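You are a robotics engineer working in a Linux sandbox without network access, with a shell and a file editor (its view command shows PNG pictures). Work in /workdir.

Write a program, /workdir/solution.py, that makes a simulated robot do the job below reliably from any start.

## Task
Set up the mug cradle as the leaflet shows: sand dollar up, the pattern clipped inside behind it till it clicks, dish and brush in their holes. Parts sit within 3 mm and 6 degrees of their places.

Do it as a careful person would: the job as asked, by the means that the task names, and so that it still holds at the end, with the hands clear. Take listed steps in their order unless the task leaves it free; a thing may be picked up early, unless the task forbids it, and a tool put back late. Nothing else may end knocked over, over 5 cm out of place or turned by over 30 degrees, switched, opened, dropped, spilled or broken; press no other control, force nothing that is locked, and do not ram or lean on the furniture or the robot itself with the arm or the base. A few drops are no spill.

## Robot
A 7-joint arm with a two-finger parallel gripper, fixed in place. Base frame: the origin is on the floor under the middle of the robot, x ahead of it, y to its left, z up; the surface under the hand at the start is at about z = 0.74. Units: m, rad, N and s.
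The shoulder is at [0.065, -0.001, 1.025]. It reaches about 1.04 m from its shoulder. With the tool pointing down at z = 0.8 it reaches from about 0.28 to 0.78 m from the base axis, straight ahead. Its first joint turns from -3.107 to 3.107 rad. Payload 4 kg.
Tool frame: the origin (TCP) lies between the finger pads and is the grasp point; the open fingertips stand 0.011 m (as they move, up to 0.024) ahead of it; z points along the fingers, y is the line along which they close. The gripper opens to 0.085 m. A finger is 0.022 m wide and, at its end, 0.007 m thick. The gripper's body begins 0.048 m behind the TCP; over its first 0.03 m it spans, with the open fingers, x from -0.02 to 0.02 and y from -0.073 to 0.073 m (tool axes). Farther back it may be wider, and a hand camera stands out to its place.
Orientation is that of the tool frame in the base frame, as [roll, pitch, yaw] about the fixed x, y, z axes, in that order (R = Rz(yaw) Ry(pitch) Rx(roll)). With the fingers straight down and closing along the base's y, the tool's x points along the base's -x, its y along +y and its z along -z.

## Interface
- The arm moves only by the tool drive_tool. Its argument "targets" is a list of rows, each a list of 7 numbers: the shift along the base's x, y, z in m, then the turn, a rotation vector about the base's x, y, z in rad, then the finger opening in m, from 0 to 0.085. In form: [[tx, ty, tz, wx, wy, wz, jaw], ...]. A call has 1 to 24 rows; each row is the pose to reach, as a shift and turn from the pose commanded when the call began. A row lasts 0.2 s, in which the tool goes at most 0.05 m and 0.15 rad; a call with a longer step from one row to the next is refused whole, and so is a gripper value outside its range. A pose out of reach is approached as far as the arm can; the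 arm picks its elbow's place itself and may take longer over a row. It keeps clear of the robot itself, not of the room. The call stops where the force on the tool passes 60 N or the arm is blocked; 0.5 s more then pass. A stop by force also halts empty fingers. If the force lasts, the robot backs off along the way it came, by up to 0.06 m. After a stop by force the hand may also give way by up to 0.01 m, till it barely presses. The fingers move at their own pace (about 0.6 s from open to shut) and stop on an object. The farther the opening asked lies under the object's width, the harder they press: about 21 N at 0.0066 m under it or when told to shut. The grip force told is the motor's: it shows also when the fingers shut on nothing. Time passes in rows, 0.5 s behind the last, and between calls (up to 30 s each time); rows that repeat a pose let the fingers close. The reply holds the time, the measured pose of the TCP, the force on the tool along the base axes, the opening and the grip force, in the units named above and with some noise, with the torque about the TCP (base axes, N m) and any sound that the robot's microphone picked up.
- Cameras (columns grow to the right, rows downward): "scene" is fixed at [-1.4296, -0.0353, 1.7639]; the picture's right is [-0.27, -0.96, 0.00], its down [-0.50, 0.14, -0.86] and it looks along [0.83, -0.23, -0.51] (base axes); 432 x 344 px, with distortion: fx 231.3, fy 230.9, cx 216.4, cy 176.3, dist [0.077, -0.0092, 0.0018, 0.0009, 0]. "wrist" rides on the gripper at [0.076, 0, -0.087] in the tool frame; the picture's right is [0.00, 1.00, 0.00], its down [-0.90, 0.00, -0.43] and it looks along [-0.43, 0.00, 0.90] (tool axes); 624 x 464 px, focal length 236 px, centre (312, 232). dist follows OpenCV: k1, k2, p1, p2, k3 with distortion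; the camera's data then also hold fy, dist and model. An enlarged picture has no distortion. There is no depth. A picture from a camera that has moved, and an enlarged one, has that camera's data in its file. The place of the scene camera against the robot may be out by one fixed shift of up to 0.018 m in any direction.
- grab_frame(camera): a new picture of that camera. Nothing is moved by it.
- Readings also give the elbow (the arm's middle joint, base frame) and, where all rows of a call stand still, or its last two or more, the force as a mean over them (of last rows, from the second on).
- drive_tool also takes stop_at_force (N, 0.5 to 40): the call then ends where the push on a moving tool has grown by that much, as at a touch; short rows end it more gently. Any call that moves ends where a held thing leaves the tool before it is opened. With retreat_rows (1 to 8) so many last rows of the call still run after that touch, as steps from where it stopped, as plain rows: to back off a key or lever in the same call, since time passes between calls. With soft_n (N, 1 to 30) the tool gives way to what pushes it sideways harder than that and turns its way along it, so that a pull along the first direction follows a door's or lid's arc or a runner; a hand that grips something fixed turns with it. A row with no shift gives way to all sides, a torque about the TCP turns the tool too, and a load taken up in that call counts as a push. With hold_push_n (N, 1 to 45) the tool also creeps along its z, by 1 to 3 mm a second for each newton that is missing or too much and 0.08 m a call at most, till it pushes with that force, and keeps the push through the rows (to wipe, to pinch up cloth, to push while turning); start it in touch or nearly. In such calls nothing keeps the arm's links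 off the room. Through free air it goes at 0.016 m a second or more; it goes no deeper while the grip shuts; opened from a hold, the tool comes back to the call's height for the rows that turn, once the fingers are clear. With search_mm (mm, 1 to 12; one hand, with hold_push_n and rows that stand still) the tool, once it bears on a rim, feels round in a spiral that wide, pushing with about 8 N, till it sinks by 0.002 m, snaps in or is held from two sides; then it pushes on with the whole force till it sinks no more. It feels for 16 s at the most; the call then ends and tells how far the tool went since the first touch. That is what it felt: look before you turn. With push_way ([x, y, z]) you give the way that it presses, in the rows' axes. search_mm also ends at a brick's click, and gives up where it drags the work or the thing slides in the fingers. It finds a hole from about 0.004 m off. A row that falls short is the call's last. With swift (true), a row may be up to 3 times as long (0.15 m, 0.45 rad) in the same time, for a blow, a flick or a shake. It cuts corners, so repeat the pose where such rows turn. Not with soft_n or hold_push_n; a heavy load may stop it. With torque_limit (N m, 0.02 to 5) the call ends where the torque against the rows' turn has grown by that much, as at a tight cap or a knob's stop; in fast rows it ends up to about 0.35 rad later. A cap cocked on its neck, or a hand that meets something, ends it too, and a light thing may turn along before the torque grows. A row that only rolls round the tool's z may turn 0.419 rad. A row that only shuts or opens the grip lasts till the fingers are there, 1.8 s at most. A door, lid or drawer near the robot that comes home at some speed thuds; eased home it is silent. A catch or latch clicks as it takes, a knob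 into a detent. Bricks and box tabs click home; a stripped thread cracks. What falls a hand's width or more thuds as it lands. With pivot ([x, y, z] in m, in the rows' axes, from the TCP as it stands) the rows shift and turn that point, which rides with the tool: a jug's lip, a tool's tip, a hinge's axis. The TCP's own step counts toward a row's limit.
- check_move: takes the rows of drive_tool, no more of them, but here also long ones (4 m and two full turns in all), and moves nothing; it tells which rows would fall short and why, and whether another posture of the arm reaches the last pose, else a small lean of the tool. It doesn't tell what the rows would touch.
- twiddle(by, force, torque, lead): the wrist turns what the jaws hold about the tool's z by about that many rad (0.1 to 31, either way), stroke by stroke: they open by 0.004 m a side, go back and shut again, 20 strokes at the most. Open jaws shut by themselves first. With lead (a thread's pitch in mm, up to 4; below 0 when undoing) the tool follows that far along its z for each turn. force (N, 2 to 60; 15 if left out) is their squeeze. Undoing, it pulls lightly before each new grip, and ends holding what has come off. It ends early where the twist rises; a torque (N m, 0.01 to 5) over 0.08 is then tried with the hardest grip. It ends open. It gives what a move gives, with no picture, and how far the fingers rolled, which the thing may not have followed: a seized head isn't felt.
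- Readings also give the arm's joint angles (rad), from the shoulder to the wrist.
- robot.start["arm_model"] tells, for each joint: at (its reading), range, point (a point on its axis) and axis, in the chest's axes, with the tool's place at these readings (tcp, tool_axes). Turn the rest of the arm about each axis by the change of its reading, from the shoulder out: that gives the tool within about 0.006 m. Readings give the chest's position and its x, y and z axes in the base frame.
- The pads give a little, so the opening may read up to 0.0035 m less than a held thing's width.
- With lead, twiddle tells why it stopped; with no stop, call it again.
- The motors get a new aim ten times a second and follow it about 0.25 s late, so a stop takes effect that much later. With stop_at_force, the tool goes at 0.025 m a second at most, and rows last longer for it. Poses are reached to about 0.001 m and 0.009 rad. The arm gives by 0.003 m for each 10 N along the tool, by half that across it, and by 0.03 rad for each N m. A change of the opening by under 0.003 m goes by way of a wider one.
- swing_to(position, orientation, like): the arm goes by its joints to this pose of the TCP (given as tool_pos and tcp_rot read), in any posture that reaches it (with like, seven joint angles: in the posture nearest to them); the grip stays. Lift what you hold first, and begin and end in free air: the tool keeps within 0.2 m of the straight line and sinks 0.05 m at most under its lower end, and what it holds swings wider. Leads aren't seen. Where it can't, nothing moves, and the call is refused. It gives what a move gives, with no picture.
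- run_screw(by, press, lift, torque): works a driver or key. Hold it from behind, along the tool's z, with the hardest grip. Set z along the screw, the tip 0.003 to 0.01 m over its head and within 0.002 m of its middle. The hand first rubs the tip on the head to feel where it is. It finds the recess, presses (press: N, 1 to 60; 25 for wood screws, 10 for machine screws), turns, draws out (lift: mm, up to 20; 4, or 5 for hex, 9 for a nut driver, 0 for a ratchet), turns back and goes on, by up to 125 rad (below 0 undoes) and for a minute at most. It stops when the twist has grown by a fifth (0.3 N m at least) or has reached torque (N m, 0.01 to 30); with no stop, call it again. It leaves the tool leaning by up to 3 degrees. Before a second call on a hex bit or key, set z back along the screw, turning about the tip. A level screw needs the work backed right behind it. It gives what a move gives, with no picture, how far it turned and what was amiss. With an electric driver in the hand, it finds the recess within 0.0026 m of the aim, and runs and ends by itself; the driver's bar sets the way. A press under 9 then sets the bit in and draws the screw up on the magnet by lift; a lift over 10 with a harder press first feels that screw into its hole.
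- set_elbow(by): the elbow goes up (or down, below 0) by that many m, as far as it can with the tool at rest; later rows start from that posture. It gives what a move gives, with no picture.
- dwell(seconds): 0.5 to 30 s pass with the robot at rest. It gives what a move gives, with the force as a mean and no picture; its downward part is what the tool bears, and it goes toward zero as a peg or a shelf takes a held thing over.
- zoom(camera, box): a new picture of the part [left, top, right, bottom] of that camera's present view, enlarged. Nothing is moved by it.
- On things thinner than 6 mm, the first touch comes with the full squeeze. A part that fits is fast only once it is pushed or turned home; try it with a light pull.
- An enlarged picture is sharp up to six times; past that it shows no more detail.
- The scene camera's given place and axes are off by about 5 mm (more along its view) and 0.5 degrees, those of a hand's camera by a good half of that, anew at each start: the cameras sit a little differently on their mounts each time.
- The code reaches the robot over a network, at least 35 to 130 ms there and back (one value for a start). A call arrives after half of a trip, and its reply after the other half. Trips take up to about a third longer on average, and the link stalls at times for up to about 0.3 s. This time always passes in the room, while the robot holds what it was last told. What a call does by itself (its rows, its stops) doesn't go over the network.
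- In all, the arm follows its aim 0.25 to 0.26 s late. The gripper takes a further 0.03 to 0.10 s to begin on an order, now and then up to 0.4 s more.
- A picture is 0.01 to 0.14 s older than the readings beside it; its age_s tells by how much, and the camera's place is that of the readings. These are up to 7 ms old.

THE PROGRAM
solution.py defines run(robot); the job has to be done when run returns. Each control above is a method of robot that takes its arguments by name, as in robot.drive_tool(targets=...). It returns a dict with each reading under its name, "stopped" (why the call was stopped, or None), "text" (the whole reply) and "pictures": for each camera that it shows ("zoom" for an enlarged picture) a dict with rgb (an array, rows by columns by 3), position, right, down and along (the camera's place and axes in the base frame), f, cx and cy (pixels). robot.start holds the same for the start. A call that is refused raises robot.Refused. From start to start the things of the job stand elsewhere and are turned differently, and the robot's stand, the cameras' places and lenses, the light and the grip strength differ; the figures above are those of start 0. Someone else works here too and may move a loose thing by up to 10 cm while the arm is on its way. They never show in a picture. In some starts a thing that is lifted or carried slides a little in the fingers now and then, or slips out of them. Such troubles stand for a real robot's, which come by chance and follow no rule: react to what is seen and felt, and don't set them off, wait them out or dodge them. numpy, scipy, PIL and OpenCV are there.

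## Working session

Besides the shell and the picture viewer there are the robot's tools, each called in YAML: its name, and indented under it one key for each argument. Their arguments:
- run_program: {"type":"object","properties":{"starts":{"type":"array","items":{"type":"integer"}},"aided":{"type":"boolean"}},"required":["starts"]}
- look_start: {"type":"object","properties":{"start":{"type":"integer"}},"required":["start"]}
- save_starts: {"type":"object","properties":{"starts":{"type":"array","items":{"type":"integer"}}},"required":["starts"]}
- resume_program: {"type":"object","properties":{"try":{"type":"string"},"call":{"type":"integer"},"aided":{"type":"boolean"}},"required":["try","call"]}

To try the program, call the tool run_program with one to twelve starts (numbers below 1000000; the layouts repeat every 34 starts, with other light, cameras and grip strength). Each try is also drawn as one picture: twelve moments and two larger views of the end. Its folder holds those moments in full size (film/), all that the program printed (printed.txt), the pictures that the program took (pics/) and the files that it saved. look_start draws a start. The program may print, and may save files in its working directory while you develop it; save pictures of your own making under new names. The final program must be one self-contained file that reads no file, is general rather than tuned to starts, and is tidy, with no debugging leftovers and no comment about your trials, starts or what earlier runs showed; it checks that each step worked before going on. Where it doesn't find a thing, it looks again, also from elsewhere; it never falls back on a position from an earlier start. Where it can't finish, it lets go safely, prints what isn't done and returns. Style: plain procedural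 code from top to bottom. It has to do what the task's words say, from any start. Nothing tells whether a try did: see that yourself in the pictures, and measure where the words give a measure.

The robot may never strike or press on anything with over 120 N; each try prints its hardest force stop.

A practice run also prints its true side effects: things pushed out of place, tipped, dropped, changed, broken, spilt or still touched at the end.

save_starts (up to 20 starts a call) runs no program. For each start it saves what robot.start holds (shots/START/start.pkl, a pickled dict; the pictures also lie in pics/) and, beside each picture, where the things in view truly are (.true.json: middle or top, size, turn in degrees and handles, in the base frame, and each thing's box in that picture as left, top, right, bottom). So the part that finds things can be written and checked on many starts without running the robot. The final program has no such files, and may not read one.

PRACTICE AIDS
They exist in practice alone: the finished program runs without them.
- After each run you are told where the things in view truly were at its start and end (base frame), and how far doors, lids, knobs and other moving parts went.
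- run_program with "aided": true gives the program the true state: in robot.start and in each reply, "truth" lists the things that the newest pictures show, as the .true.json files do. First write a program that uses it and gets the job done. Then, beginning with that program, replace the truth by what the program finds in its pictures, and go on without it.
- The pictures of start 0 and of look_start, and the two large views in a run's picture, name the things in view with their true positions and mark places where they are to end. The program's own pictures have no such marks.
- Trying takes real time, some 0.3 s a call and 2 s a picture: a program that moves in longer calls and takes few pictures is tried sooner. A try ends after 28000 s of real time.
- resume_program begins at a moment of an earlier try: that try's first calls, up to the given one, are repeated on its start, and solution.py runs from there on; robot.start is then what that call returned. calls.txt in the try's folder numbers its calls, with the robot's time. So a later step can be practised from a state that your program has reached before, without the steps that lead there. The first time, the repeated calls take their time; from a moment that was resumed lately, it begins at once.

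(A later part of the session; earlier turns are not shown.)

```bash
cd /workdir && cat src/40_camera.py src/50_base.py src/55_outline.py src/56_spot.py
```

```text
# ---------------------------------------------------------------- the hand camera

def project(view, points, eye=None):
    """Where points of the base frame lie in a picture."""
    local = apply(inverse(view["tool"] @ (state["eye"] if eye is None else eye)), points)
    return view["f"] * local[..., :2] / np.maximum(local[..., 2:], 0.005) + view["centre"]


def on_level(view, pixels, height):
    """Where the rays through the pixels meet a level plane."""
    camera = view["tool"] @ state["eye"]
    flat = (np.asarray(pixels, float) - view["centre"]) / view["f"]
    rays = flat @ camera[:3, :2].T + camera[:3, 2]
    return camera[:3, 3] + rays * (height - camera[2, 3]) / np.minimum(rays[..., 2:], -1e-3)


def sample(image, pixels):
    pixels = pixels.astype(np.float32)
    return cv2.remap(image, pixels[..., 0], pixels[..., 1], cv2.INTER_LINEAR)


def silhouette(view, pieces, pose):
    """The mask that convex pieces cover in a picture."""
    mask = np.zeros(view["rgb"].shape[:2], np.uint8)
    for piece in pieces:
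        pixels = np.clip(project(view, apply(pose, piece)), -1e4, 1e4)
        cv2.fillConvexPoly(mask, cv2.convexHull(np.round(pixels * 8).astype(np.int32)), 1, shift=3)
    return mask


def fingertip(opening):
    """How far the fingertips stand ahead of the TCP."""
    return -0.033 + np.sqrt(0.057 ** 2 - (opening / 2 - 0.006) ** 2)


def hand_pieces(opening):
    """The pieces of the gripper that show in its own pictures."""
    half, tip = opening / 2, fingertip(opening)
    finger = [box((-0.0115, 0.0115), (half - 0.001, half + 0.007), (tip - 0.04, tip - 0.0022)),
              box((-0.0115, 0.0115), (half, half + 0.0125), (tip - 0.04, tip - 0.011)),
              np.vstack([box((-0.016, 0.016), (half, half + 0.03), (tip - 0.04,)),
                         box((-0.021, 0.021), (half - 0.003, half + 0.034), (tip - 0.052,)),
                         box((-0.021, 0.021), (0.005, 0.075), (-0.085,))])]
    return finger + [piece * [1, -1, 1] for piece in finger] + [box((-0.03, 0.03), (-0.035, 0.035), (-0.09, -0.06))]


def make_view(picture, tool, opening):
    view = {"rgb": cv2.GaussianBlur(picture["rgb"].astype(np.float32), (0, 0), 0.7), "tool": tool,
            "f": picture["f"], "centre": np.array([picture["cx"], picture["cy"]]) - 0.5}
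    view["free"] = 1 - silhouette(view, hand_pieces(opening), tool).astype(np.float32)
    return view


def snap(robot, points=None):
    """Takes a picture with the hand camera, enlarged round the points if any are given."""
    if points is None:
        picture = robot.grab_frame(camera="wrist")["pictures"]["wrist"]
    else:
        size = state["lens"]["size"]
        pixels = np.clip(project({**state["lens"], "tool": state["tool"]}, points), 0, size)
        half = size / 2 * np.clip(np.max((np.ptp(pixels, axis=0) + 12) / size), 0.2, 1)
        middle = np.clip((pixels.min(0) + pixels.max(0)) / 2, half, size - half)
        window = [int(round(v)) for v in (*(middle - half), *(middle + half))]
        picture = robot.zoom(camera="wrist", box=window)["pictures"]["zoom"]
    return make_view(picture, state["tool"], state["opening"])


def uncovered(view, skip=()):
    """The view with all known things masked out, but for the named ones."""
    poses = {**state["seen"], **({state["held"]: view["tool"] @ state["grip"]} if state["held"] else {})}
    hidden = np.zeros(view["free"].shape, np.uint8)
    for name, pose in poses.items():
        if name not in skip and name not in state["lost"] and apply(inverse(view["tool"] @ state["eye"]), pose[:3, 3])[2] > 0.04:
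            hidden |= silhouette(view, body(KINDS[name]), pose)
    return {**view, "free": view["free"] * (1 - hidden)}


def image_normals(view, points, tangents, outward):
    """The pixels of edge points, and the edges' outward normals in the picture."""
    pixels = project(view, points)
    normals = unit(project(view, points + 1e-4 * tangents) - pixels)[:, ::-1] * [1, -1]
    side = np.sum(normals * (project(view, points + 1e-4 * outward) - pixels), 1)
    return pixels, normals * np.where(side < 0, -1, 1)[:, None]


def search_edges(view, points, pixels, normals, reach, response, least):
    """Looks along each normal for the peak of a response; gives the matches as a dict."""
    if not len(points):
        return {"view": view, "points": points, "normals": normals, "visible": 0, "pixels": pixels}
    offsets = np.arange(-reach - 4, reach + 4.01, 0.25)
    track = pixels[:, None] + offsets[None, :, None] * normals[:, None]
    score = response(track)[:, 16:-16]
    offsets = offsets[16:-16]
    peak = np.argmax(score * (1 - 0.4 * (offsets / reach) ** 2), 1)
    rows = np.arange(len(peak))
    for _ in range(4):
        peak = np.clip(peak, 1, len(offsets) - 2)
        around = score[rows[:, None], peak[:, None] + [-1, 0, 1]]
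        summit, peak = peak, peak + np.argmax(around, 1) - 1
    before, at, after = around.T
    found = offsets[summit] + 0.125 * (after - before) / np.maximum(2 * at - before - after, 1e-6)
    visible = sample(view["free"], track[:, 8:-8]).min(1) > 0.99
    good = visible & (at > least) & (summit == peak)
    return {"view": view, "points": points[good], "normals": normals[good], "visible": int(visible.sum()),
            "pixels": (pixels + found[:, None] * normals)[good]}


def match_edges(view, pose, edges, colour, reach):
    """Matches edges, given as points, directions in which a colour grows (or any changes), and their faces' normals."""
    points, outward, facing = edges
    outward, facing = outward @ pose[:3, :3].T, facing @ pose[:3, :3].T
    pixels, normals = image_normals(view, apply(pose, points), np.cross(outward, facing), outward)

    def growth(track):
        change = 4 * gaussian_filter1d(sample(view["rgb"], track), 1.6, axis=1, order=1)
        return np.linalg.norm(change, axis=2) if colour is None else change @ colour

    return search_edges(view, points, pixels, normals, reach, growth, 3)


def misfit(matches, pose, eye=None):
    """How far, in pixels, the model's edges lie from the matched ones."""
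    return np.concatenate([np.sum((project(m["view"], apply(pose, m["points"]), eye) - m["pixels"]) * m["normals"], 1)
                           for m in matches])


def robust_fit(residual, values, spread, scale):
    """Gauss-Newton with outlier weights; spread is how far each value may be expected from zero."""
    for _ in range(5):
        error = residual(values)
        jacobian = np.column_stack([(residual(values + 1e-5 * e) - error) / 1e-5 for e in np.eye(len(values))]) * spread
        weight = 0.25 / (scale ** 2 + error ** 2)
        normal = jacobian.T @ (jacobian * weight[:, None]) + np.eye(len(values))
        values = values - spread * np.linalg.solve(normal, jacobian.T @ (weight * error) + values / spread)
    return values


def nudge(values):
    return shift(values[:3]) @ turn(values[3:6])


def agreement(matches, pose, within=1.0):
    """The share of the visible model edges that were found where the pose puts them."""
    return np.sum(abs(misfit(matches, pose)) < within) / max(sum(m["visible"] for m in matches), 20)


# ---------------------------------------------------------------- finding the cradle base

def rectangle_edges(middle, half, spacing):
    points, normals = [], []
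    for across, along, (a, b) in ((X, Y, half), (Y, X, half[::-1])):
        for side in (-1, 1):
            for t in np.linspace(-b + 3 * MM, b - 3 * MM, max(5, int(2 * b / spacing))):
                points.append(middle + side * a * across + t * along)
                normals.append(side * across)
    return np.array(points), np.array(normals)


@cache
def base_edges():
    """The edges of the base's top face, with directions towards the bright wood."""
    points, normals = rectangle_edges(np.zeros(3), BASE_HALF, 8 * MM)
    edges = [(points, -normals)]
    for name, middle in HOLES.items():
        bore = BORES.get(KINDS[name])
        edges.append((middle + ring(bore, 0, 24), ring(1, 0, 24)) if bore else rectangle_edges(middle, SLOT_HALF, 5 * MM))
    return np.vstack([e[0] for e in edges]), np.vstack([e[1] for e in edges]), Z


def level_grid(middle, half, cell):
    steps = np.arange(-round(half / cell), round(half / cell) + 1) * cell
    return middle + steps[None, :, None] * X + steps[:, None, None] * Y


def woodiness(rgb):
    return ramp((rgb[..., 0] - rgb[..., 2]) / (rgb[..., 0] + 10), 0.15, 0.3)


def spot_base(view):
    """The likeliest pose of the base in a picture, and its score up to 1."""
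    cell, half = 2.5 * MM, 72
    middle = on_level(view, [view["rgb"].shape[1] / 2, view["rgb"].shape[0] / 3], state["table"] + BASE_THICK)
    ground = level_grid(middle, 0.55, cell)
    pixels = project(view, ground)
    rgb, free = sample(view["rgb"], pixels), sample(view["free"], pixels) > 0.99
    wood = woodiness(rgb) * free
    disc = cv2.getStructuringElement(cv2.MORPH_ELLIPSE, (11, 11))
    grey = rgb[..., :2].mean(2)
    closed = cv2.morphologyEx(grey, cv2.MORPH_CLOSE, disc)
    dark = np.clip((closed - grey) / (closed + 10), 0, 0.3) * cv2.morphologyEx(wood, cv2.MORPH_CLOSE, disc) * free
    x, y = np.meshgrid(*[np.arange(-half, half + 1) * cell] * 2)
    face = ((abs(x) < BASE_HALF[0]) & (abs(y) < BASE_HALF[1])).astype(np.float32)
    cuts = np.zeros_like(face)
    for name, (a, b, _) in HOLES.items():
        if KINDS[name] == "saddle":
            cuts += (abs(x - a) < SLOT_HALF[0]) & (abs(y - b) < SLOT_HALF[1])
        elif name != "dish":
            cuts += 3 * (np.hypot(x - a, y - b) < BORES[KINDS[name]])
    cuts = (cuts / cuts.sum() - face / face.sum()) / 0.3
    best = (-1, None)
    for degrees in range(0, 360, 4):
        spin = cv2.getRotationMatrix2D((half, half), -degrees, 1)
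        score = (cv2.matchTemplate(dark, cv2.warpAffine(cuts, spin, cuts.shape), cv2.TM_CCORR)
                 * cv2.matchTemplate(wood, cv2.warpAffine(face / face.sum(), spin, cuts.shape), cv2.TM_CCORR))
        _, top, _, (column, row) = cv2.minMaxLoc(score)
        if top > best[0]:
            best = (top, shift(ground[row + half, column + half]) @ turn(Z * degrees * DEG))
    return best[1], best[0]


def fit_base(views, pose, reaches=(6, 4, 2, 1.5), calibrate=False):
    """Refines the base's pose; with calibrate also its height and the camera's place on the hand."""
    spread = np.r_[0.02, 0.02, 0.1 * MM if calibrate else 1e-6, 1e-6, 1e-6, 0.1,
                   np.repeat([4 * MM, 0.01], 3) * (1 if calibrate else 1e-4)]
    values, eye = np.zeros(12), state["eye"]
    for reach in reaches:
        matches = [match_edges(view, pose @ nudge(values), base_edges(), [0.8, 0.4, -0.2], reach) for view in views]
        values = robust_fit(lambda v: misfit(matches, pose @ nudge(v), eye @ nudge(v[6:])), values, spread, reach / 5)
        if calibrate:
            state["eye"] = eye @ nudge(values[6:])
    return pose @ nudge(values), agreement(matches, pose @ nudge(values))


# ---------------------------------------------------------------- fitting parts to pictures

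def likeness(kind, rgb):
    """How well colours suit a kind of part, from 0 to 1."""
    r, g, b = np.moveaxis(rgb * state["gain"] + 1, -1, 0)
    if kind == "saddle":
        return ramp(r, 150, 115) * ramp((r - g) / r, 0.1, 0.2) * ramp((r - g) / r, 0.56, 0.48)
    if kind == "peg":
        return ramp((r - g) / r, 0.3, 0.42) * ramp(r - g, 35, 55) * ramp((g - b) / r, 0.3, 0.22)
    green = (g - r) / np.maximum(b - r, 1)
    if kind == "clip":
        return ramp((b - r) / b, 0.15, 0.35) * ramp(b - g, 3, 12) * ramp(green, 0.55, 0.45)
    handle = ramp((b - r) / b, 0.04 + r / 1500, 0.08 + r / 600) * ramp(b - g, -3, 4) * ramp(green, 0.32, 0.42)
    return np.maximum(handle, ramp((r - b) / r, 0.62, 0.74) * ramp((g - b) / r, 0.22, 0.3))


def outline(view, pieces, pose):
    """Points of a shape that lie on its outline in a picture, their pixels and outward normals."""
    hulls, points, normals, owner = [], [], [], []
    for number, piece in enumerate(pieces):
        pixels = np.clip(project(view, apply(pose, piece)), -3e3, 3e3).astype(np.float32)
        order = cv2.convexHull(pixels, returnPoints=False).ravel()
        order = np.r_[order, order[0]]
        sides = np.diff(pixels[order], axis=0)
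        outward = unit(sides[:, ::-1] * [1, -1])
        length = np.r_[0, np.cumsum(np.linalg.norm(sides, axis=1))]
        place = np.interp(np.linspace(0, length[-1], 140, endpoint=False), length, np.arange(len(order)))
        side, part = np.minimum(place.astype(int), len(sides) - 1), (place % 1)[:, None]
        points.append(piece[order[side]] * (1 - part) + piece[order[side + 1]] * part)
        normals.append(outward[side])
        owner.append(np.full(len(side), number))
        hulls.append((outward, np.sum(outward * pixels[order[:-1]], 1)))
    points, normals, owner = np.vstack(points), np.vstack(normals), np.concatenate(owner)
    pixels = project(view, apply(pose, points))
    keep = np.ones(len(points), bool)
    for number, (outward, offset) in enumerate(hulls):
        keep &= (owner == number) | (((pixels + 2 * normals) @ outward.T - offset).max(1) > 0)
    return points[keep], pixels[keep], normals[keep]


def match_outline(view, kind, pose, reach, floor):
    points, pixels, normals = outline(view, SHAPES[kind], pose)
    shown = apply(pose, points)[:, 2] > floor
    if kind == "brush":
        shown &= abs(points[:, 2] - 113 * MM) > 13 * MM
    if kind == "clip":
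        shown &= (points[:, 2] > 12 * MM) | (towards_camera(view, pose, points)[:, 2] < 0.93)

    def colour_edge(track):
        rgb = sample(view["rgb"], track)
        like = likeness(kind, rgb)
        change = 4 * np.linalg.norm(gaussian_filter1d(rgb, 1.6, axis=1, order=1), axis=2)
        gate = np.roll(like, 10, 1) * (1 - 0.8 * np.roll(like, -12, 1))
        return change * cv2.dilate(gate, np.ones((1, 7)))

    return search_edges(view, points[shown], pixels[shown], normals[shown], reach, colour_edge, 3)


def match_rim(view, pose, reach):
    """Matches the mug's rim, which shows as a thin dark line."""
    points, radial = ring(RIM_RADIUS, MUG_HEIGHT, 120), ring(1, 0, 120) @ pose[:3, :3].T
    pixels, normals = image_normals(view, apply(pose, points), np.cross(radial, pose[:3, 2]), radial)
    width = np.median(abs(np.sum((project(view, apply(pose, points) + 2.6 * MM * radial) - pixels) * normals, 1)))
    sigma = np.clip(width / 2.2, 0.8, 3) * 4

    def dark_line(track):
        return sigma ** 2 * gaussian_filter1d(np.log(sample(view["rgb"], track).mean(2) + 20), sigma, axis=1, order=2)

    shown = towards_camera(view, pose, points)[:, 2] > 0.3
    return search_edges(view, points[shown], pixels[shown], normals[shown], reach, dark_line, 0.04)


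def towards_camera(view, pose, points):
    """Directions from points of a part to the camera, in the part's frame."""
    return unit((inverse(pose) @ view["tool"] @ state["eye"])[:3, 3] - points)


def match_emblem(view, pose, reach):
    """Matches the white sand dollar on the mug."""
    points, outward, facing = wall_edges(EMBLEM + [0, 0.7 * MM], 55.7 * MM)
    shown = np.sum(towards_camera(view, pose, points) * facing, 1) > 0.3
    return match_edges(view, pose, (points[shown], outward[shown], facing[shown]), [-1, 0, 0], reach)


def match_card(view, pose, reach):
    """Matches the edges of the clip's card and of the black sand dollar on it."""
    view = {**view, "free": view["free"] * (1 - silhouette(view, SHAPES["clip"], pose))}
    back, matches = inverse(CLIP_SEAT), []
    for figure, colour in ((CARD, None), (EMBLEM, [1, 0, 0])):
        points, outward, facing = wall_edges(figure, 51.4 * MM)
        edges = apply(back, points), outward @ back[:3, :3].T, facing @ back[:3, :3].T
        matches.append(match_edges(view, pose, edges, colour, reach))
    return matches


def match_ferrule(view, pose, reach):
    """Matches the two ends of the brush's steel band."""
    points, facing = lathe([(5.4, 102), (4.2, 124)]), np.vstack([ring(1, 0)] * 2)
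    shown = np.sum(towards_camera(view, pose, points) * facing, 1) > 0.4
    return match_edges(view, pose, (points[shown], Z * np.ones((shown.sum(), 1)), facing[shown]), [1, 0, -1], reach)


def match_part(view, kind, pose, reach, floor):
    if kind in MUGS:
        return [match_rim(view, pose, reach), match_emblem(view, pose, reach)]
    if kind == "dish":
        return [match_edges(view, pose, (ring(radius * MM, 24 * MM, 60), ring(side, 0, 60), Z), [0, 0, 1], reach)
                for radius, side in ((22.1, 1), (24.9, -1))]
    details = match_card(view, pose, reach) if kind == "clip" else [match_ferrule(view, pose, reach)] * (kind == "brush")
    return [match_outline(view, kind, pose, reach, floor)] + details


def fit_part(views, kind, pose, spread, pivot=None, reaches=(14, 8, 4, 2.5)):
    """Refines a part's pose and gives its agreement; spread is the leeway (mm, degrees) in the pivot's axes."""
    middle = pose @ shift(np.vstack(SHAPES[kind]).mean(0))
    pivot = middle if pivot is None else pivot
    local, values = inverse(pivot) @ pose, np.zeros(6)
    spread = np.array(spread) * np.repeat([MM, DEG], 3) + 1e-6
    floor = state["table"] + (BASE_THICK + MM) * (pose[2, 2] > 0.7)
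    grain = max(1, np.mean([0.3 * MM * view["f"] / gap(view["tool"] @ state["eye"], middle)[0] for view in views]))
    for reach in np.array(reaches) * grain:
        matches = [m for view in views for m in match_part(view, kind, pose, reach, floor)]
        values = robust_fit(lambda v: misfit(matches, pivot @ nudge(v) @ local), values, spread, reach / 4)
        pose = pivot @ nudge(values) @ local
    return pose, agreement(matches, pose, 1.5 * grain)


# ---------------------------------------------------------------- finding loose parts

@cache
def marks(kind):
    """Points that should show a part's look, and points near it that should not."""
    if kind in ("mug", "dish"):
        radius, height = (RIM_RADIUS, MUG_HEIGHT) if kind == "mug" else (23.5 * MM, 24 * MM)
        return ring(radius, height, 48), ring(radius + 8 * MM, height, 48)
    points = np.random.default_rng(0).permutation(lattice(SHAPES[kind], 3 * MM, 10 * MM))
    depth = depth_outside(SHAPES[kind], points)
    return points[depth < -MM][:60], points[(depth > 4 * MM) & (depth < 10 * MM)][:90]


def evidence(view, kind, ground):
    """How much each point of a level grid looks like the part."""
    pixels = project(view, ground)
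    rgb = sample(view["rgb"], pixels)
    disc = cv2.getStructuringElement(cv2.MORPH_ELLIPSE, (5, 5))
    if kind == "mug":
        like = ramp(cv2.morphologyEx(np.log(rgb.mean(2) + 20), cv2.MORPH_BLACKHAT, disc), 0.03, 0.25)
    elif kind == "dish":
        like = ramp(cv2.morphologyEx(np.log(rgb[..., 2] + 20), cv2.MORPH_TOPHAT, disc), 0.02, 0.15)
    else:
        like = likeness(kind, rgb)
    return np.where(sample(view["free"], pixels) > 0.99, like, np.float32(0.3))


def spot(views, kind, rest, middle, half):
    """The place near middle where a part, resting in the given way, suits all views best, with its score."""
    cell, layer = 2 * MM, 5 * MM
    inside, outside = (apply(rest, points) for points in marks(kind))
    points, centre = np.vstack([inside, outside]), inside.mean(0)
    weights = np.r_[np.full(len(inside), 1 / len(inside)), np.full(len(outside), -1 / len(outside))]
    border = int(np.linalg.norm((points - centre)[:, :2], axis=1).max() / cell) + 2
    ground = level_grid(np.r_[middle[:2], state["table"] + centre[2]], half + border * cell, cell)
    levels = np.round((points[:, 2] - centre[2]) / layer).astype(int)
    volume = {k: np.sort([evidence(view, kind, ground + Z * k * layer) for view in views], 0)[:-1].mean(0) for k in set(levels)}
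    size, best = len(ground) - 2 * border, (-np.inf, None)
    turns = 360 if abs(rest[2, 2]) < 0.7 else 180 if kind == "saddle" else 1
    for degrees in range(0, turns, 5):
        spin = turn(Z * degrees * DEG) @ shift(-centre)
        cells = np.round(apply(spin, points)[:, :2] / cell).astype(int) + border
        score = sum(w * volume[k][y:y + size, x:x + size] for w, k, (x, y) in zip(weights, levels, cells))
        _, top, _, (column, row) = cv2.minMaxLoc(score)
        if top > best[0]:
            best = (top, shift(ground[row + border, column + border]) @ spin @ rest)
    return best


def spot_fallen(views, kind, middle, half):
    """Poses near middle, however tilted, in which a part suits all views best, with their scores."""
    random = np.random.default_rng(0)
    inside, outside = marks(kind)
    points, centre = np.vstack([inside, outside]), inside.mean(0)
    weights = np.r_[np.full(len(inside), 1 / len(inside)), np.full(len(outside), -0.7 / len(outside))]
    images = [np.where(view["free"] > 0.99, likeness(kind, view["rgb"]), np.float32(0.3)) for view in views]

    def looks(spots):
        return np.array([sample(image, project(view, spots)) for view, image in zip(views, images)])

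    def score(places, turns):
        spots = places[:, None] + (points - centre) @ turns.transpose(0, 2, 1)
        each = looks(spots) @ weights
        sunk = np.maximum(state["table"] - spots[:, :len(inside), 2].min(1), 0)
        return (each.mean(0) + each.min(0)) / 2 - 20 * sunk

    ground = level_grid(np.r_[middle[:2], state["table"]], half, 4 * MM)
    space = np.vstack([ground + Z * height * MM for height in range(5, 100, 6)])
    seeds = space.reshape(-1, 3)[np.argsort(-looks(space).sum(0).ravel() - 0.3 * random.random(space.size // 3))[:1500]]
    places, turns = np.repeat(seeds, 6, 0), Rotation.random(6 * len(seeds), random).as_matrix()
    keep = np.argsort(-score(places, turns))[:200]
    places, turns = places[keep], turns[keep]
    scores = score(places, turns)
    for stride in np.geomspace(8 * MM, 0.5 * MM, 160):
        new_places = places + random.normal(0, stride, places.shape)
        new_turns = Rotation.from_rotvec(random.normal(0, 40 * stride, places.shape)).as_matrix() @ turns
        new_scores = score(new_places, new_turns)
        better = new_scores > scores
        places[better], turns[better], scores[better] = new_places[better], new_turns[better], new_scores[better]
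    found = []
    for k in np.argsort(-scores):
        pose = frame(places[k], turns[k, :, 2], turns[k, :, 0]) @ shift(-centre)
        if len(found) < 4 and all(gap(pose, other)[0] > 0.015 for _, other in found):
            found.append((scores[k], pose))
    return found


def face_handle(view, pose):
    """Turns a standing mug's pose to its handle, a narrow band with two edges when seen from above."""
    angles = np.arange(720) * 0.5 * DEG
    arch = np.column_stack([np.interp(np.arange(0.5, 4, 0.15), np.arange(5), column[:5]) for column in HANDLE.T])
    spine = arch[:, 0, None] * heading(angles)[:, None] + arch[:, 2, None] * Z
    sides = []
    for side in (-1, 1):
        across = side * heading(angles + np.pi / 2)[:, None] * MM
        edge, near, far = (np.log(sample(view["rgb"], project(view, apply(pose, spine + across * d))) + 20) for d in (4, 6.5, 9))
        sides.append(np.clip(np.linalg.norm(edge - near, axis=2) - np.linalg.norm(far - near, axis=2), 0, 0.5))
    score = gaussian_filter1d(np.sqrt(sides[0] * sides[1]).mean(1), 1.5, mode="wrap")
    return pose @ turn(Z * angles[np.argmax(score)])


def refine(views, kind, pose):
    """Fits a part that was spotted; the clip is tried facing every way."""
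    if kind == "mug":
        pose, share = fit_part(views, kind, pose, (5, 5, 0.5, 0.2, 0.2, 0))
        return face_handle(max(views, key=lambda v: towards_camera(v, pose, Z * MUG_HEIGHT)[2]), pose), share
    if kind == "clip":
        block = shift(apply(pose, Z * 9 * MM))
        guesses = [block @ turn(Z * degrees * DEG) @ inverse(block) @ pose for degrees in range(0, 360, 30)]
        return max((fit_part(views, kind, guess, (3, 3, 1, 1, 1, 15)) for guess in guesses), key=lambda fit: fit[1])
    spin = 5 * (kind == "saddle")
    (pose, share), leaning = (fit_part(views, kind, pose, (5, 5, 5, lean, lean, spin)) for lean in (0, 5))
    if leaning[1] > share + 0.12:
        return leaning
    levels = [BASE_THICK, BASE_THICK - HOLE_DEPTH] if over_base(pose) else [0] + [rest[2, 3] for rest in RESTS[kind]]
    rise = min((state["table"] + level - pose[2, 3] for level in levels), key=abs)
    if abs(rise) < 3 * MM:
        pose = fit_part(views, kind, shift(Z * rise) @ pose, (3, 3, 0, 0, 0, spin))[0]
    return pose, share


def upright(pose):
    return pose[2, 2] > 0.97


def fallen_fits(views, kind, middle, half):
    """Fits of a part that may lie any way; a rod gets a level x axis."""
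    fits = []
    for _, guess in spot_fallen(views, kind, middle, half):
        pose, share = fit_part(views, kind, guess, (5, 5, 5, 8, 8, 8))
        if kind != "saddle":
            pose = frame(pose[:3, 3], pose[:3, 2], np.cross(Z, pose[:3, 2]))
        if share > 0.6 and apply(pose, np.vstack(SHAPES[kind]))[:, 2].min() > state["table"] - 4 * MM:
            fits.append((pose @ END_FOR_END if kind == "peg" and pose[2, 2] < 0 else pose, share - 0.1))
    return fits


def seated_fits(views, name):
    """Fits of the mug or the clip in the cradle, where it may have slid or rolled."""
    axis = seat_of("mug")
    guesses = [axis @ shift(Z * ahead * MM) @ turn(Z * roll * DEG) @ inverse(axis) @ seat_of(name)
               for ahead in (0, 8, 16) for roll in (0, -12, 12, -30, 30)]
    fits = [fit_part(views, KINDS[name], guess, (2, 2, 5, 3, 3, 8)) for guess in guesses]
    return [fit for fit in fits if fit[1] > 0.5]


def detect(views, name, middle, half):
    """Looks for a part near middle; notes its pose and tells whether it was found."""
    kind, fits = KINDS[name], []
    views = [uncovered(view, [other for other in KINDS if other == name or KINDS[other] != kind]) for view in views]
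    spots = sorted((spot(views, kind, rest, middle, half) for rest in RESTS[kind]), key=lambda found: -found[0])
    for score, guess in spots[:2]:
        if score > 0.25:
            pose, share = refine(views, kind, guess)
            fits += [(pose, share + score - spots[0][0])] * bool(share > 0.45)
    if name in state["seen"] and kind in ("saddle", "peg", "brush"):
        fits += fallen_fits([uncovered(view, [name]) for view in views], kind, middle, half)
    if name in state["seen"] and kind in (*MUGS, "clip"):
        fits += seated_fits(views, name)
    for pose, share in sorted(fits, key=lambda f: -f[1])[:1]:
        dbg("detect", name, pose, share)
    if fits:
        state["seen"][name] = max(fits, key=lambda fit: fit[1])[0]
        state["lost"].discard(name)
    return bool(fits)
```

```bash
cd /workdir && cat dev.py lg.sh show.py rec.py sub.py mkres.py x.py | head -220
```

```text
import glob,pickle,types,time,sys,os
import numpy as np
np.set_printoptions(precision=2,suppress=True,linewidth=200)
for f in sorted(glob.glob('/workdir/src/[0-9]*.py')): exec(compile(open(f).read(),f,'exec'))
from truth import truth
def start(s):
    d=pickle.load(open(f'/workdir/shots/{s}/start.pkl','rb')); begin(types.SimpleNamespace(start=d)); return d
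def sheet(ims,cols,w=None,f='/workdir/pics/a.png'):
    ims=[np.clip(i,0,255).astype('u1') for i in ims]
    ims=[np.dstack([i]*3) if i.ndim==2 else i for i in ims]
    if w: ims=[cv2.resize(i,(w,int(i.shape[0]*w/i.shape[1])),interpolation=cv2.INTER_AREA) for i in ims]
    h=max(i.shape[0] for i in ims); w=max(i.shape[1] for i in ims)
    W=np.zeros((h*-(-len(ims)//cols),w*cols,3),'u1')
    for k,i in enumerate(ims): W[h*(k//cols):h*(k//cols)+i.shape[0],w*(k%cols):w*(k%cols)+i.shape[1]]=i
    cv2.imwrite(f,W[...,::-1])
def pp(T): return f"{np.round(T[:3,3]*1000,1)} {np.round(Rotation.from_matrix(T[:3,:3]).as_euler('xyz',degrees=True),1)}"
NAMES={'saddle':'notched saddle','peg':'red peg','dish':'paint dish','brush':'chubby blue brush','clip':'pattern clip','mug':'frosted glass mug'}
def tpose(kind,x):
    T=shift([*x['centre'][:2],x['foot_top_z'][0]])@turn(Z*x['yaw']*DEG)
    if kind=='clip': T=T@shift([0,-0.002,0.063])
    if kind=='mug': T=T@shift([0.0205,0,0])@turn(Z*np.pi)
    return T
def loadrun(D):
    if not os.path.isdir(D): D=sorted(glob.glob(f'/workdir/runs/{D}*'))[0]
    return pickle.load(open(D+'/views.pkl','rb'))
def getview(V,i,setstate=True):
    r=V[i]
    if setstate: state.update(pickle.loads(r['state']))
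    v=make_view({**r['pic'],'rgb':cv2.imdecode(r['png'],1)},r['tool'],r['opening']); v['truth']=r['truth']; v['id']=i; return v
def draw(v,kind,pose,col=(0,255,0),im=None):
    im=v['rgb'].copy() if im is None else im
    for p in outline(v,SHAPES[kind],pose)[1]: cv2.circle(im,(int(p[0]*8),int(p[1]*8)),4,col,-1,shift=3)
    return im
def calrun(s):
    V=loadrun(f'016_start{s}'); vs=[getview(V,i) for i in range(14)]
    B,a=fit_base([vs[i] for i in (1,4,5,7,8)],state['base'],(14,10,7,4,2,1.5),True); state['base']=B
    wood=apply(B,box(np.linspace(-0.12,0.12,20),np.linspace(-0.09,0.09,20),(0,)))
    state['gain']=(np.array([213,165,112])/np.median(sample(vs[1]['rgb'],project(vs[1],wood)[None])[0],0)).astype(np.float32)
    return vs
def dbg(*a): print('   ',' '.join(pp(x) if isinstance(x,np.ndarray) and x.shape==(4,4) else (f'{x:.3g}' if isinstance(x,(float,np.floating)) else str(x)) for x in a))
def crop(v,kind,P,size=(800,600),extra=None):
    px=outline(v,SHAPES[kind],P)[1][::3]
    if kind=='clip': px=np.vstack([px]+[project(v,apply(P@inverse(CLIP_SEAT),wall_edges(f,0.0514)[0])) for f in (CARD,EMBLEM)])
    if kind in MUGS: px=np.vstack([project(v,apply(P,q)) for q in (ring(RIM_RADIUS,MUG_HEIGHT,90),wall_edges(EMBLEM,0.056)[0],HANDLE)])
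    c=(px.min(0)+px.max(0))/2; sc=min(np.array(size)/np.ptp(px,axis=0))*0.85; lo=c-np.array(size)/2/sc
    im=cv2.warpAffine(v['rgb']*(0.7+0.3*v['free'][...,None]),np.array([[sc,0,-sc*lo[0]],[0,sc,-sc*lo[1]]]),size)
    for q in (px-lo)*sc: cv2.circle(im,(int(q[0]*8),int(q[1]*8)),14,(0,255,0),-1,shift=3)
    return im
#!/bin/bash
# lg.sh RUN [exclude-regex]
grep -Ev "${2:-travel|detect|track base|look at|lower|first sight}" /workdir/runs/$1/dbg.txt | sed -E 's/  */ /g; s/\[ /[/g; s/ \]/]/g; s/-0\.([] ])/0\1/g; s/([0-9])\.([] ])/\1\2/g' | cut -c1-${3:-150}
from dev import *
V=loadrun(sys.argv[1]); ims=[]
for i in sys.argv[4:]:
    im=cv2.imdecode(V[int(i)]['png'],1); cv2.putText(im,i,(5,25),0,0.9,(255,0,255),2); ims.append(im)
sheet(ims,int(sys.argv[2]),int(sys.argv[3]))

# ======== development recorder
import types as _ty, pickle as _pk, traceback as _tb, time as _time, sys as _sys
np.set_printoptions(precision=2,suppress=True,linewidth=200)
_LOG=[]; _VIEWS=[]; _TRUE={}; _TXT=[]
NAMES={'saddle':'notched saddle','peg':'red peg','dish':'paint dish','brush':'chubby blue brush','clip':'pattern clip','mug':'frosted glass mug'}
def pp(T): return f"{np.round(T[:3,3]*1000,1)} {np.round(Rotation.from_matrix(T[:3,:3]).as_euler('xyz',degrees=True),1)}"
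def dbg(*a): _TXT.append(f"[c{len(_LOG)} v{len(_VIEWS)-1}] "+' '.join(pp(x) if isinstance(x,np.ndarray) and x.shape==(4,4) else (f'{x:.4g}' if isinstance(x,(float,np.floating)) else str(x)) for x in a))
class _Rec:
    def __init__(s,r): s.r=r; s.start=r.start; s.Refused=r.Refused
    def __getattr__(s,n):
        f=getattr(s.r,n)
        def g(**k):
            who='/'.join(x.name for x in _tb.extract_stack()[-5:-1])
            try: r=f(**k)
            except s.Refused as e:
                _LOG.append(f'{len(_LOG)+1} {n} REFUSED {e} {who}'); dbg('REFUSED',n,e); raise
            o={a:b for a,b in k.items() if a not in('targets','like','position','orientation')}
            L=f"{len(_LOG)+1} {n[:5]} {len(k.get('targets',[]))} {o or ''} "
            if 'tool_pos' in r:
                known=('t:','tool_pos','tcp_rot','contact_force','wrist_torque','opening','grip_force','joint angles','elbow','chest','truth','joints allow')
                extra=[l for l in r['text'].split('\n') if not l.startswith(known)]
                L+=f"t{r['t']} p{r['tool_pos']} F{r['contact_force']} M{r['wrist_torque']} o{r['opening']} g{r['grip_force']} q{np.round(r['joint angles'],1)} {r['stopped'] or ''} {extra or ''}"
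                snd=[l for l in extra if any(w in l for w in ('heard','left','reach','slid'))]
                if snd: dbg('   !',snd)
            elif any(w in r['text'] for w in ('sound','click','thud','heard')): dbg('   !!',r['text'][:300])
            if r.get('truth'): _TRUE['now']=r['truth']; _TRUE.setdefault('all',[]).append((len(_LOG)+1,r['truth']))
            _LOG.append(L+' '+who); return r
        return g
_mv=make_view
def make_view(picture,tool,opening):
    _VIEWS.append(dict(png=cv2.imencode('.png',picture['rgb'])[1],pic={k:v for k,v in picture.items() if k!='rgb'},tool=tool,opening=opening,call=len(_LOG),truth=_TRUE.get('now'),who=[x.name for x in _tb.extract_stack()[-6:-2]],state=_pk.dumps({k:({**v,'grip':_ty.SimpleNamespace(**{f:getattr(v['grip'],f) for f in Grip._fields})} if k=='way' else v) for k,v in state.items()})))
    v=_mv(picture,tool,opening); v['id']=len(_VIEWS)-1; return v
_run=run
def run(robot):
    try: _run(_Rec(robot))
    except Exception: dbg(_tb.format_exc()); print('CRASH',_tb.format_exc()[-200:])
    finally:
        open('log.txt','w').write('\n'.join(_LOG)+'\n'); open('dbg.txt','w').write('\n'.join(_TXT)+'\n'); _pk.dump(_VIEWS,open('views.pkl','wb'))
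import re
def sub(f,a,b):
    f='/workdir/src/'+[x for x in __import__('os').listdir('/workdir/src') if x.startswith(f)][0]
    s=open(f).read(); assert s.count(a)==1,(f,a,s.count(a)); open(f,'w').write(s.replace(a,b))
def fn(name,new=''):
    "replace (or delete) a top-level function"
    import glob
    for f in glob.glob('/workdir/src/*.py'):
        s=open(f).read(); m=re.search(r'^(@cache\n)?def '+name+r'\(.*?(?=^\S|\Z)',s,re.S|re.M)
        if m:
            open(f,'w').write(s[:m.start()]+(new.strip('\n')+'\n\n\n' if new else '')+s[m.end():]); return
    raise KeyError(name)
# mkres.py RUN VIEW : writes res.py with that view's state; prints the call to resume at
from dev import *
import base64,zlib
r=loadrun(sys.argv[1])[int(sys.argv[2])]
open('/workdir/res.py','w').write(f'''
def restore():
    import base64,zlib,pickle
    state.clear(); state.update(pickle.loads(zlib.decompress(base64.b64decode({base64.b64encode(zlib.compress(r['state']))!r}))))
''')
print('call',r['call'])

def survey(robot):
    keep={k:state[k] for k in ('tool','joints','opening','force','aim','misses','cleared','boards')}
    restore(); state.update(keep); state['jaw']=0.03
```

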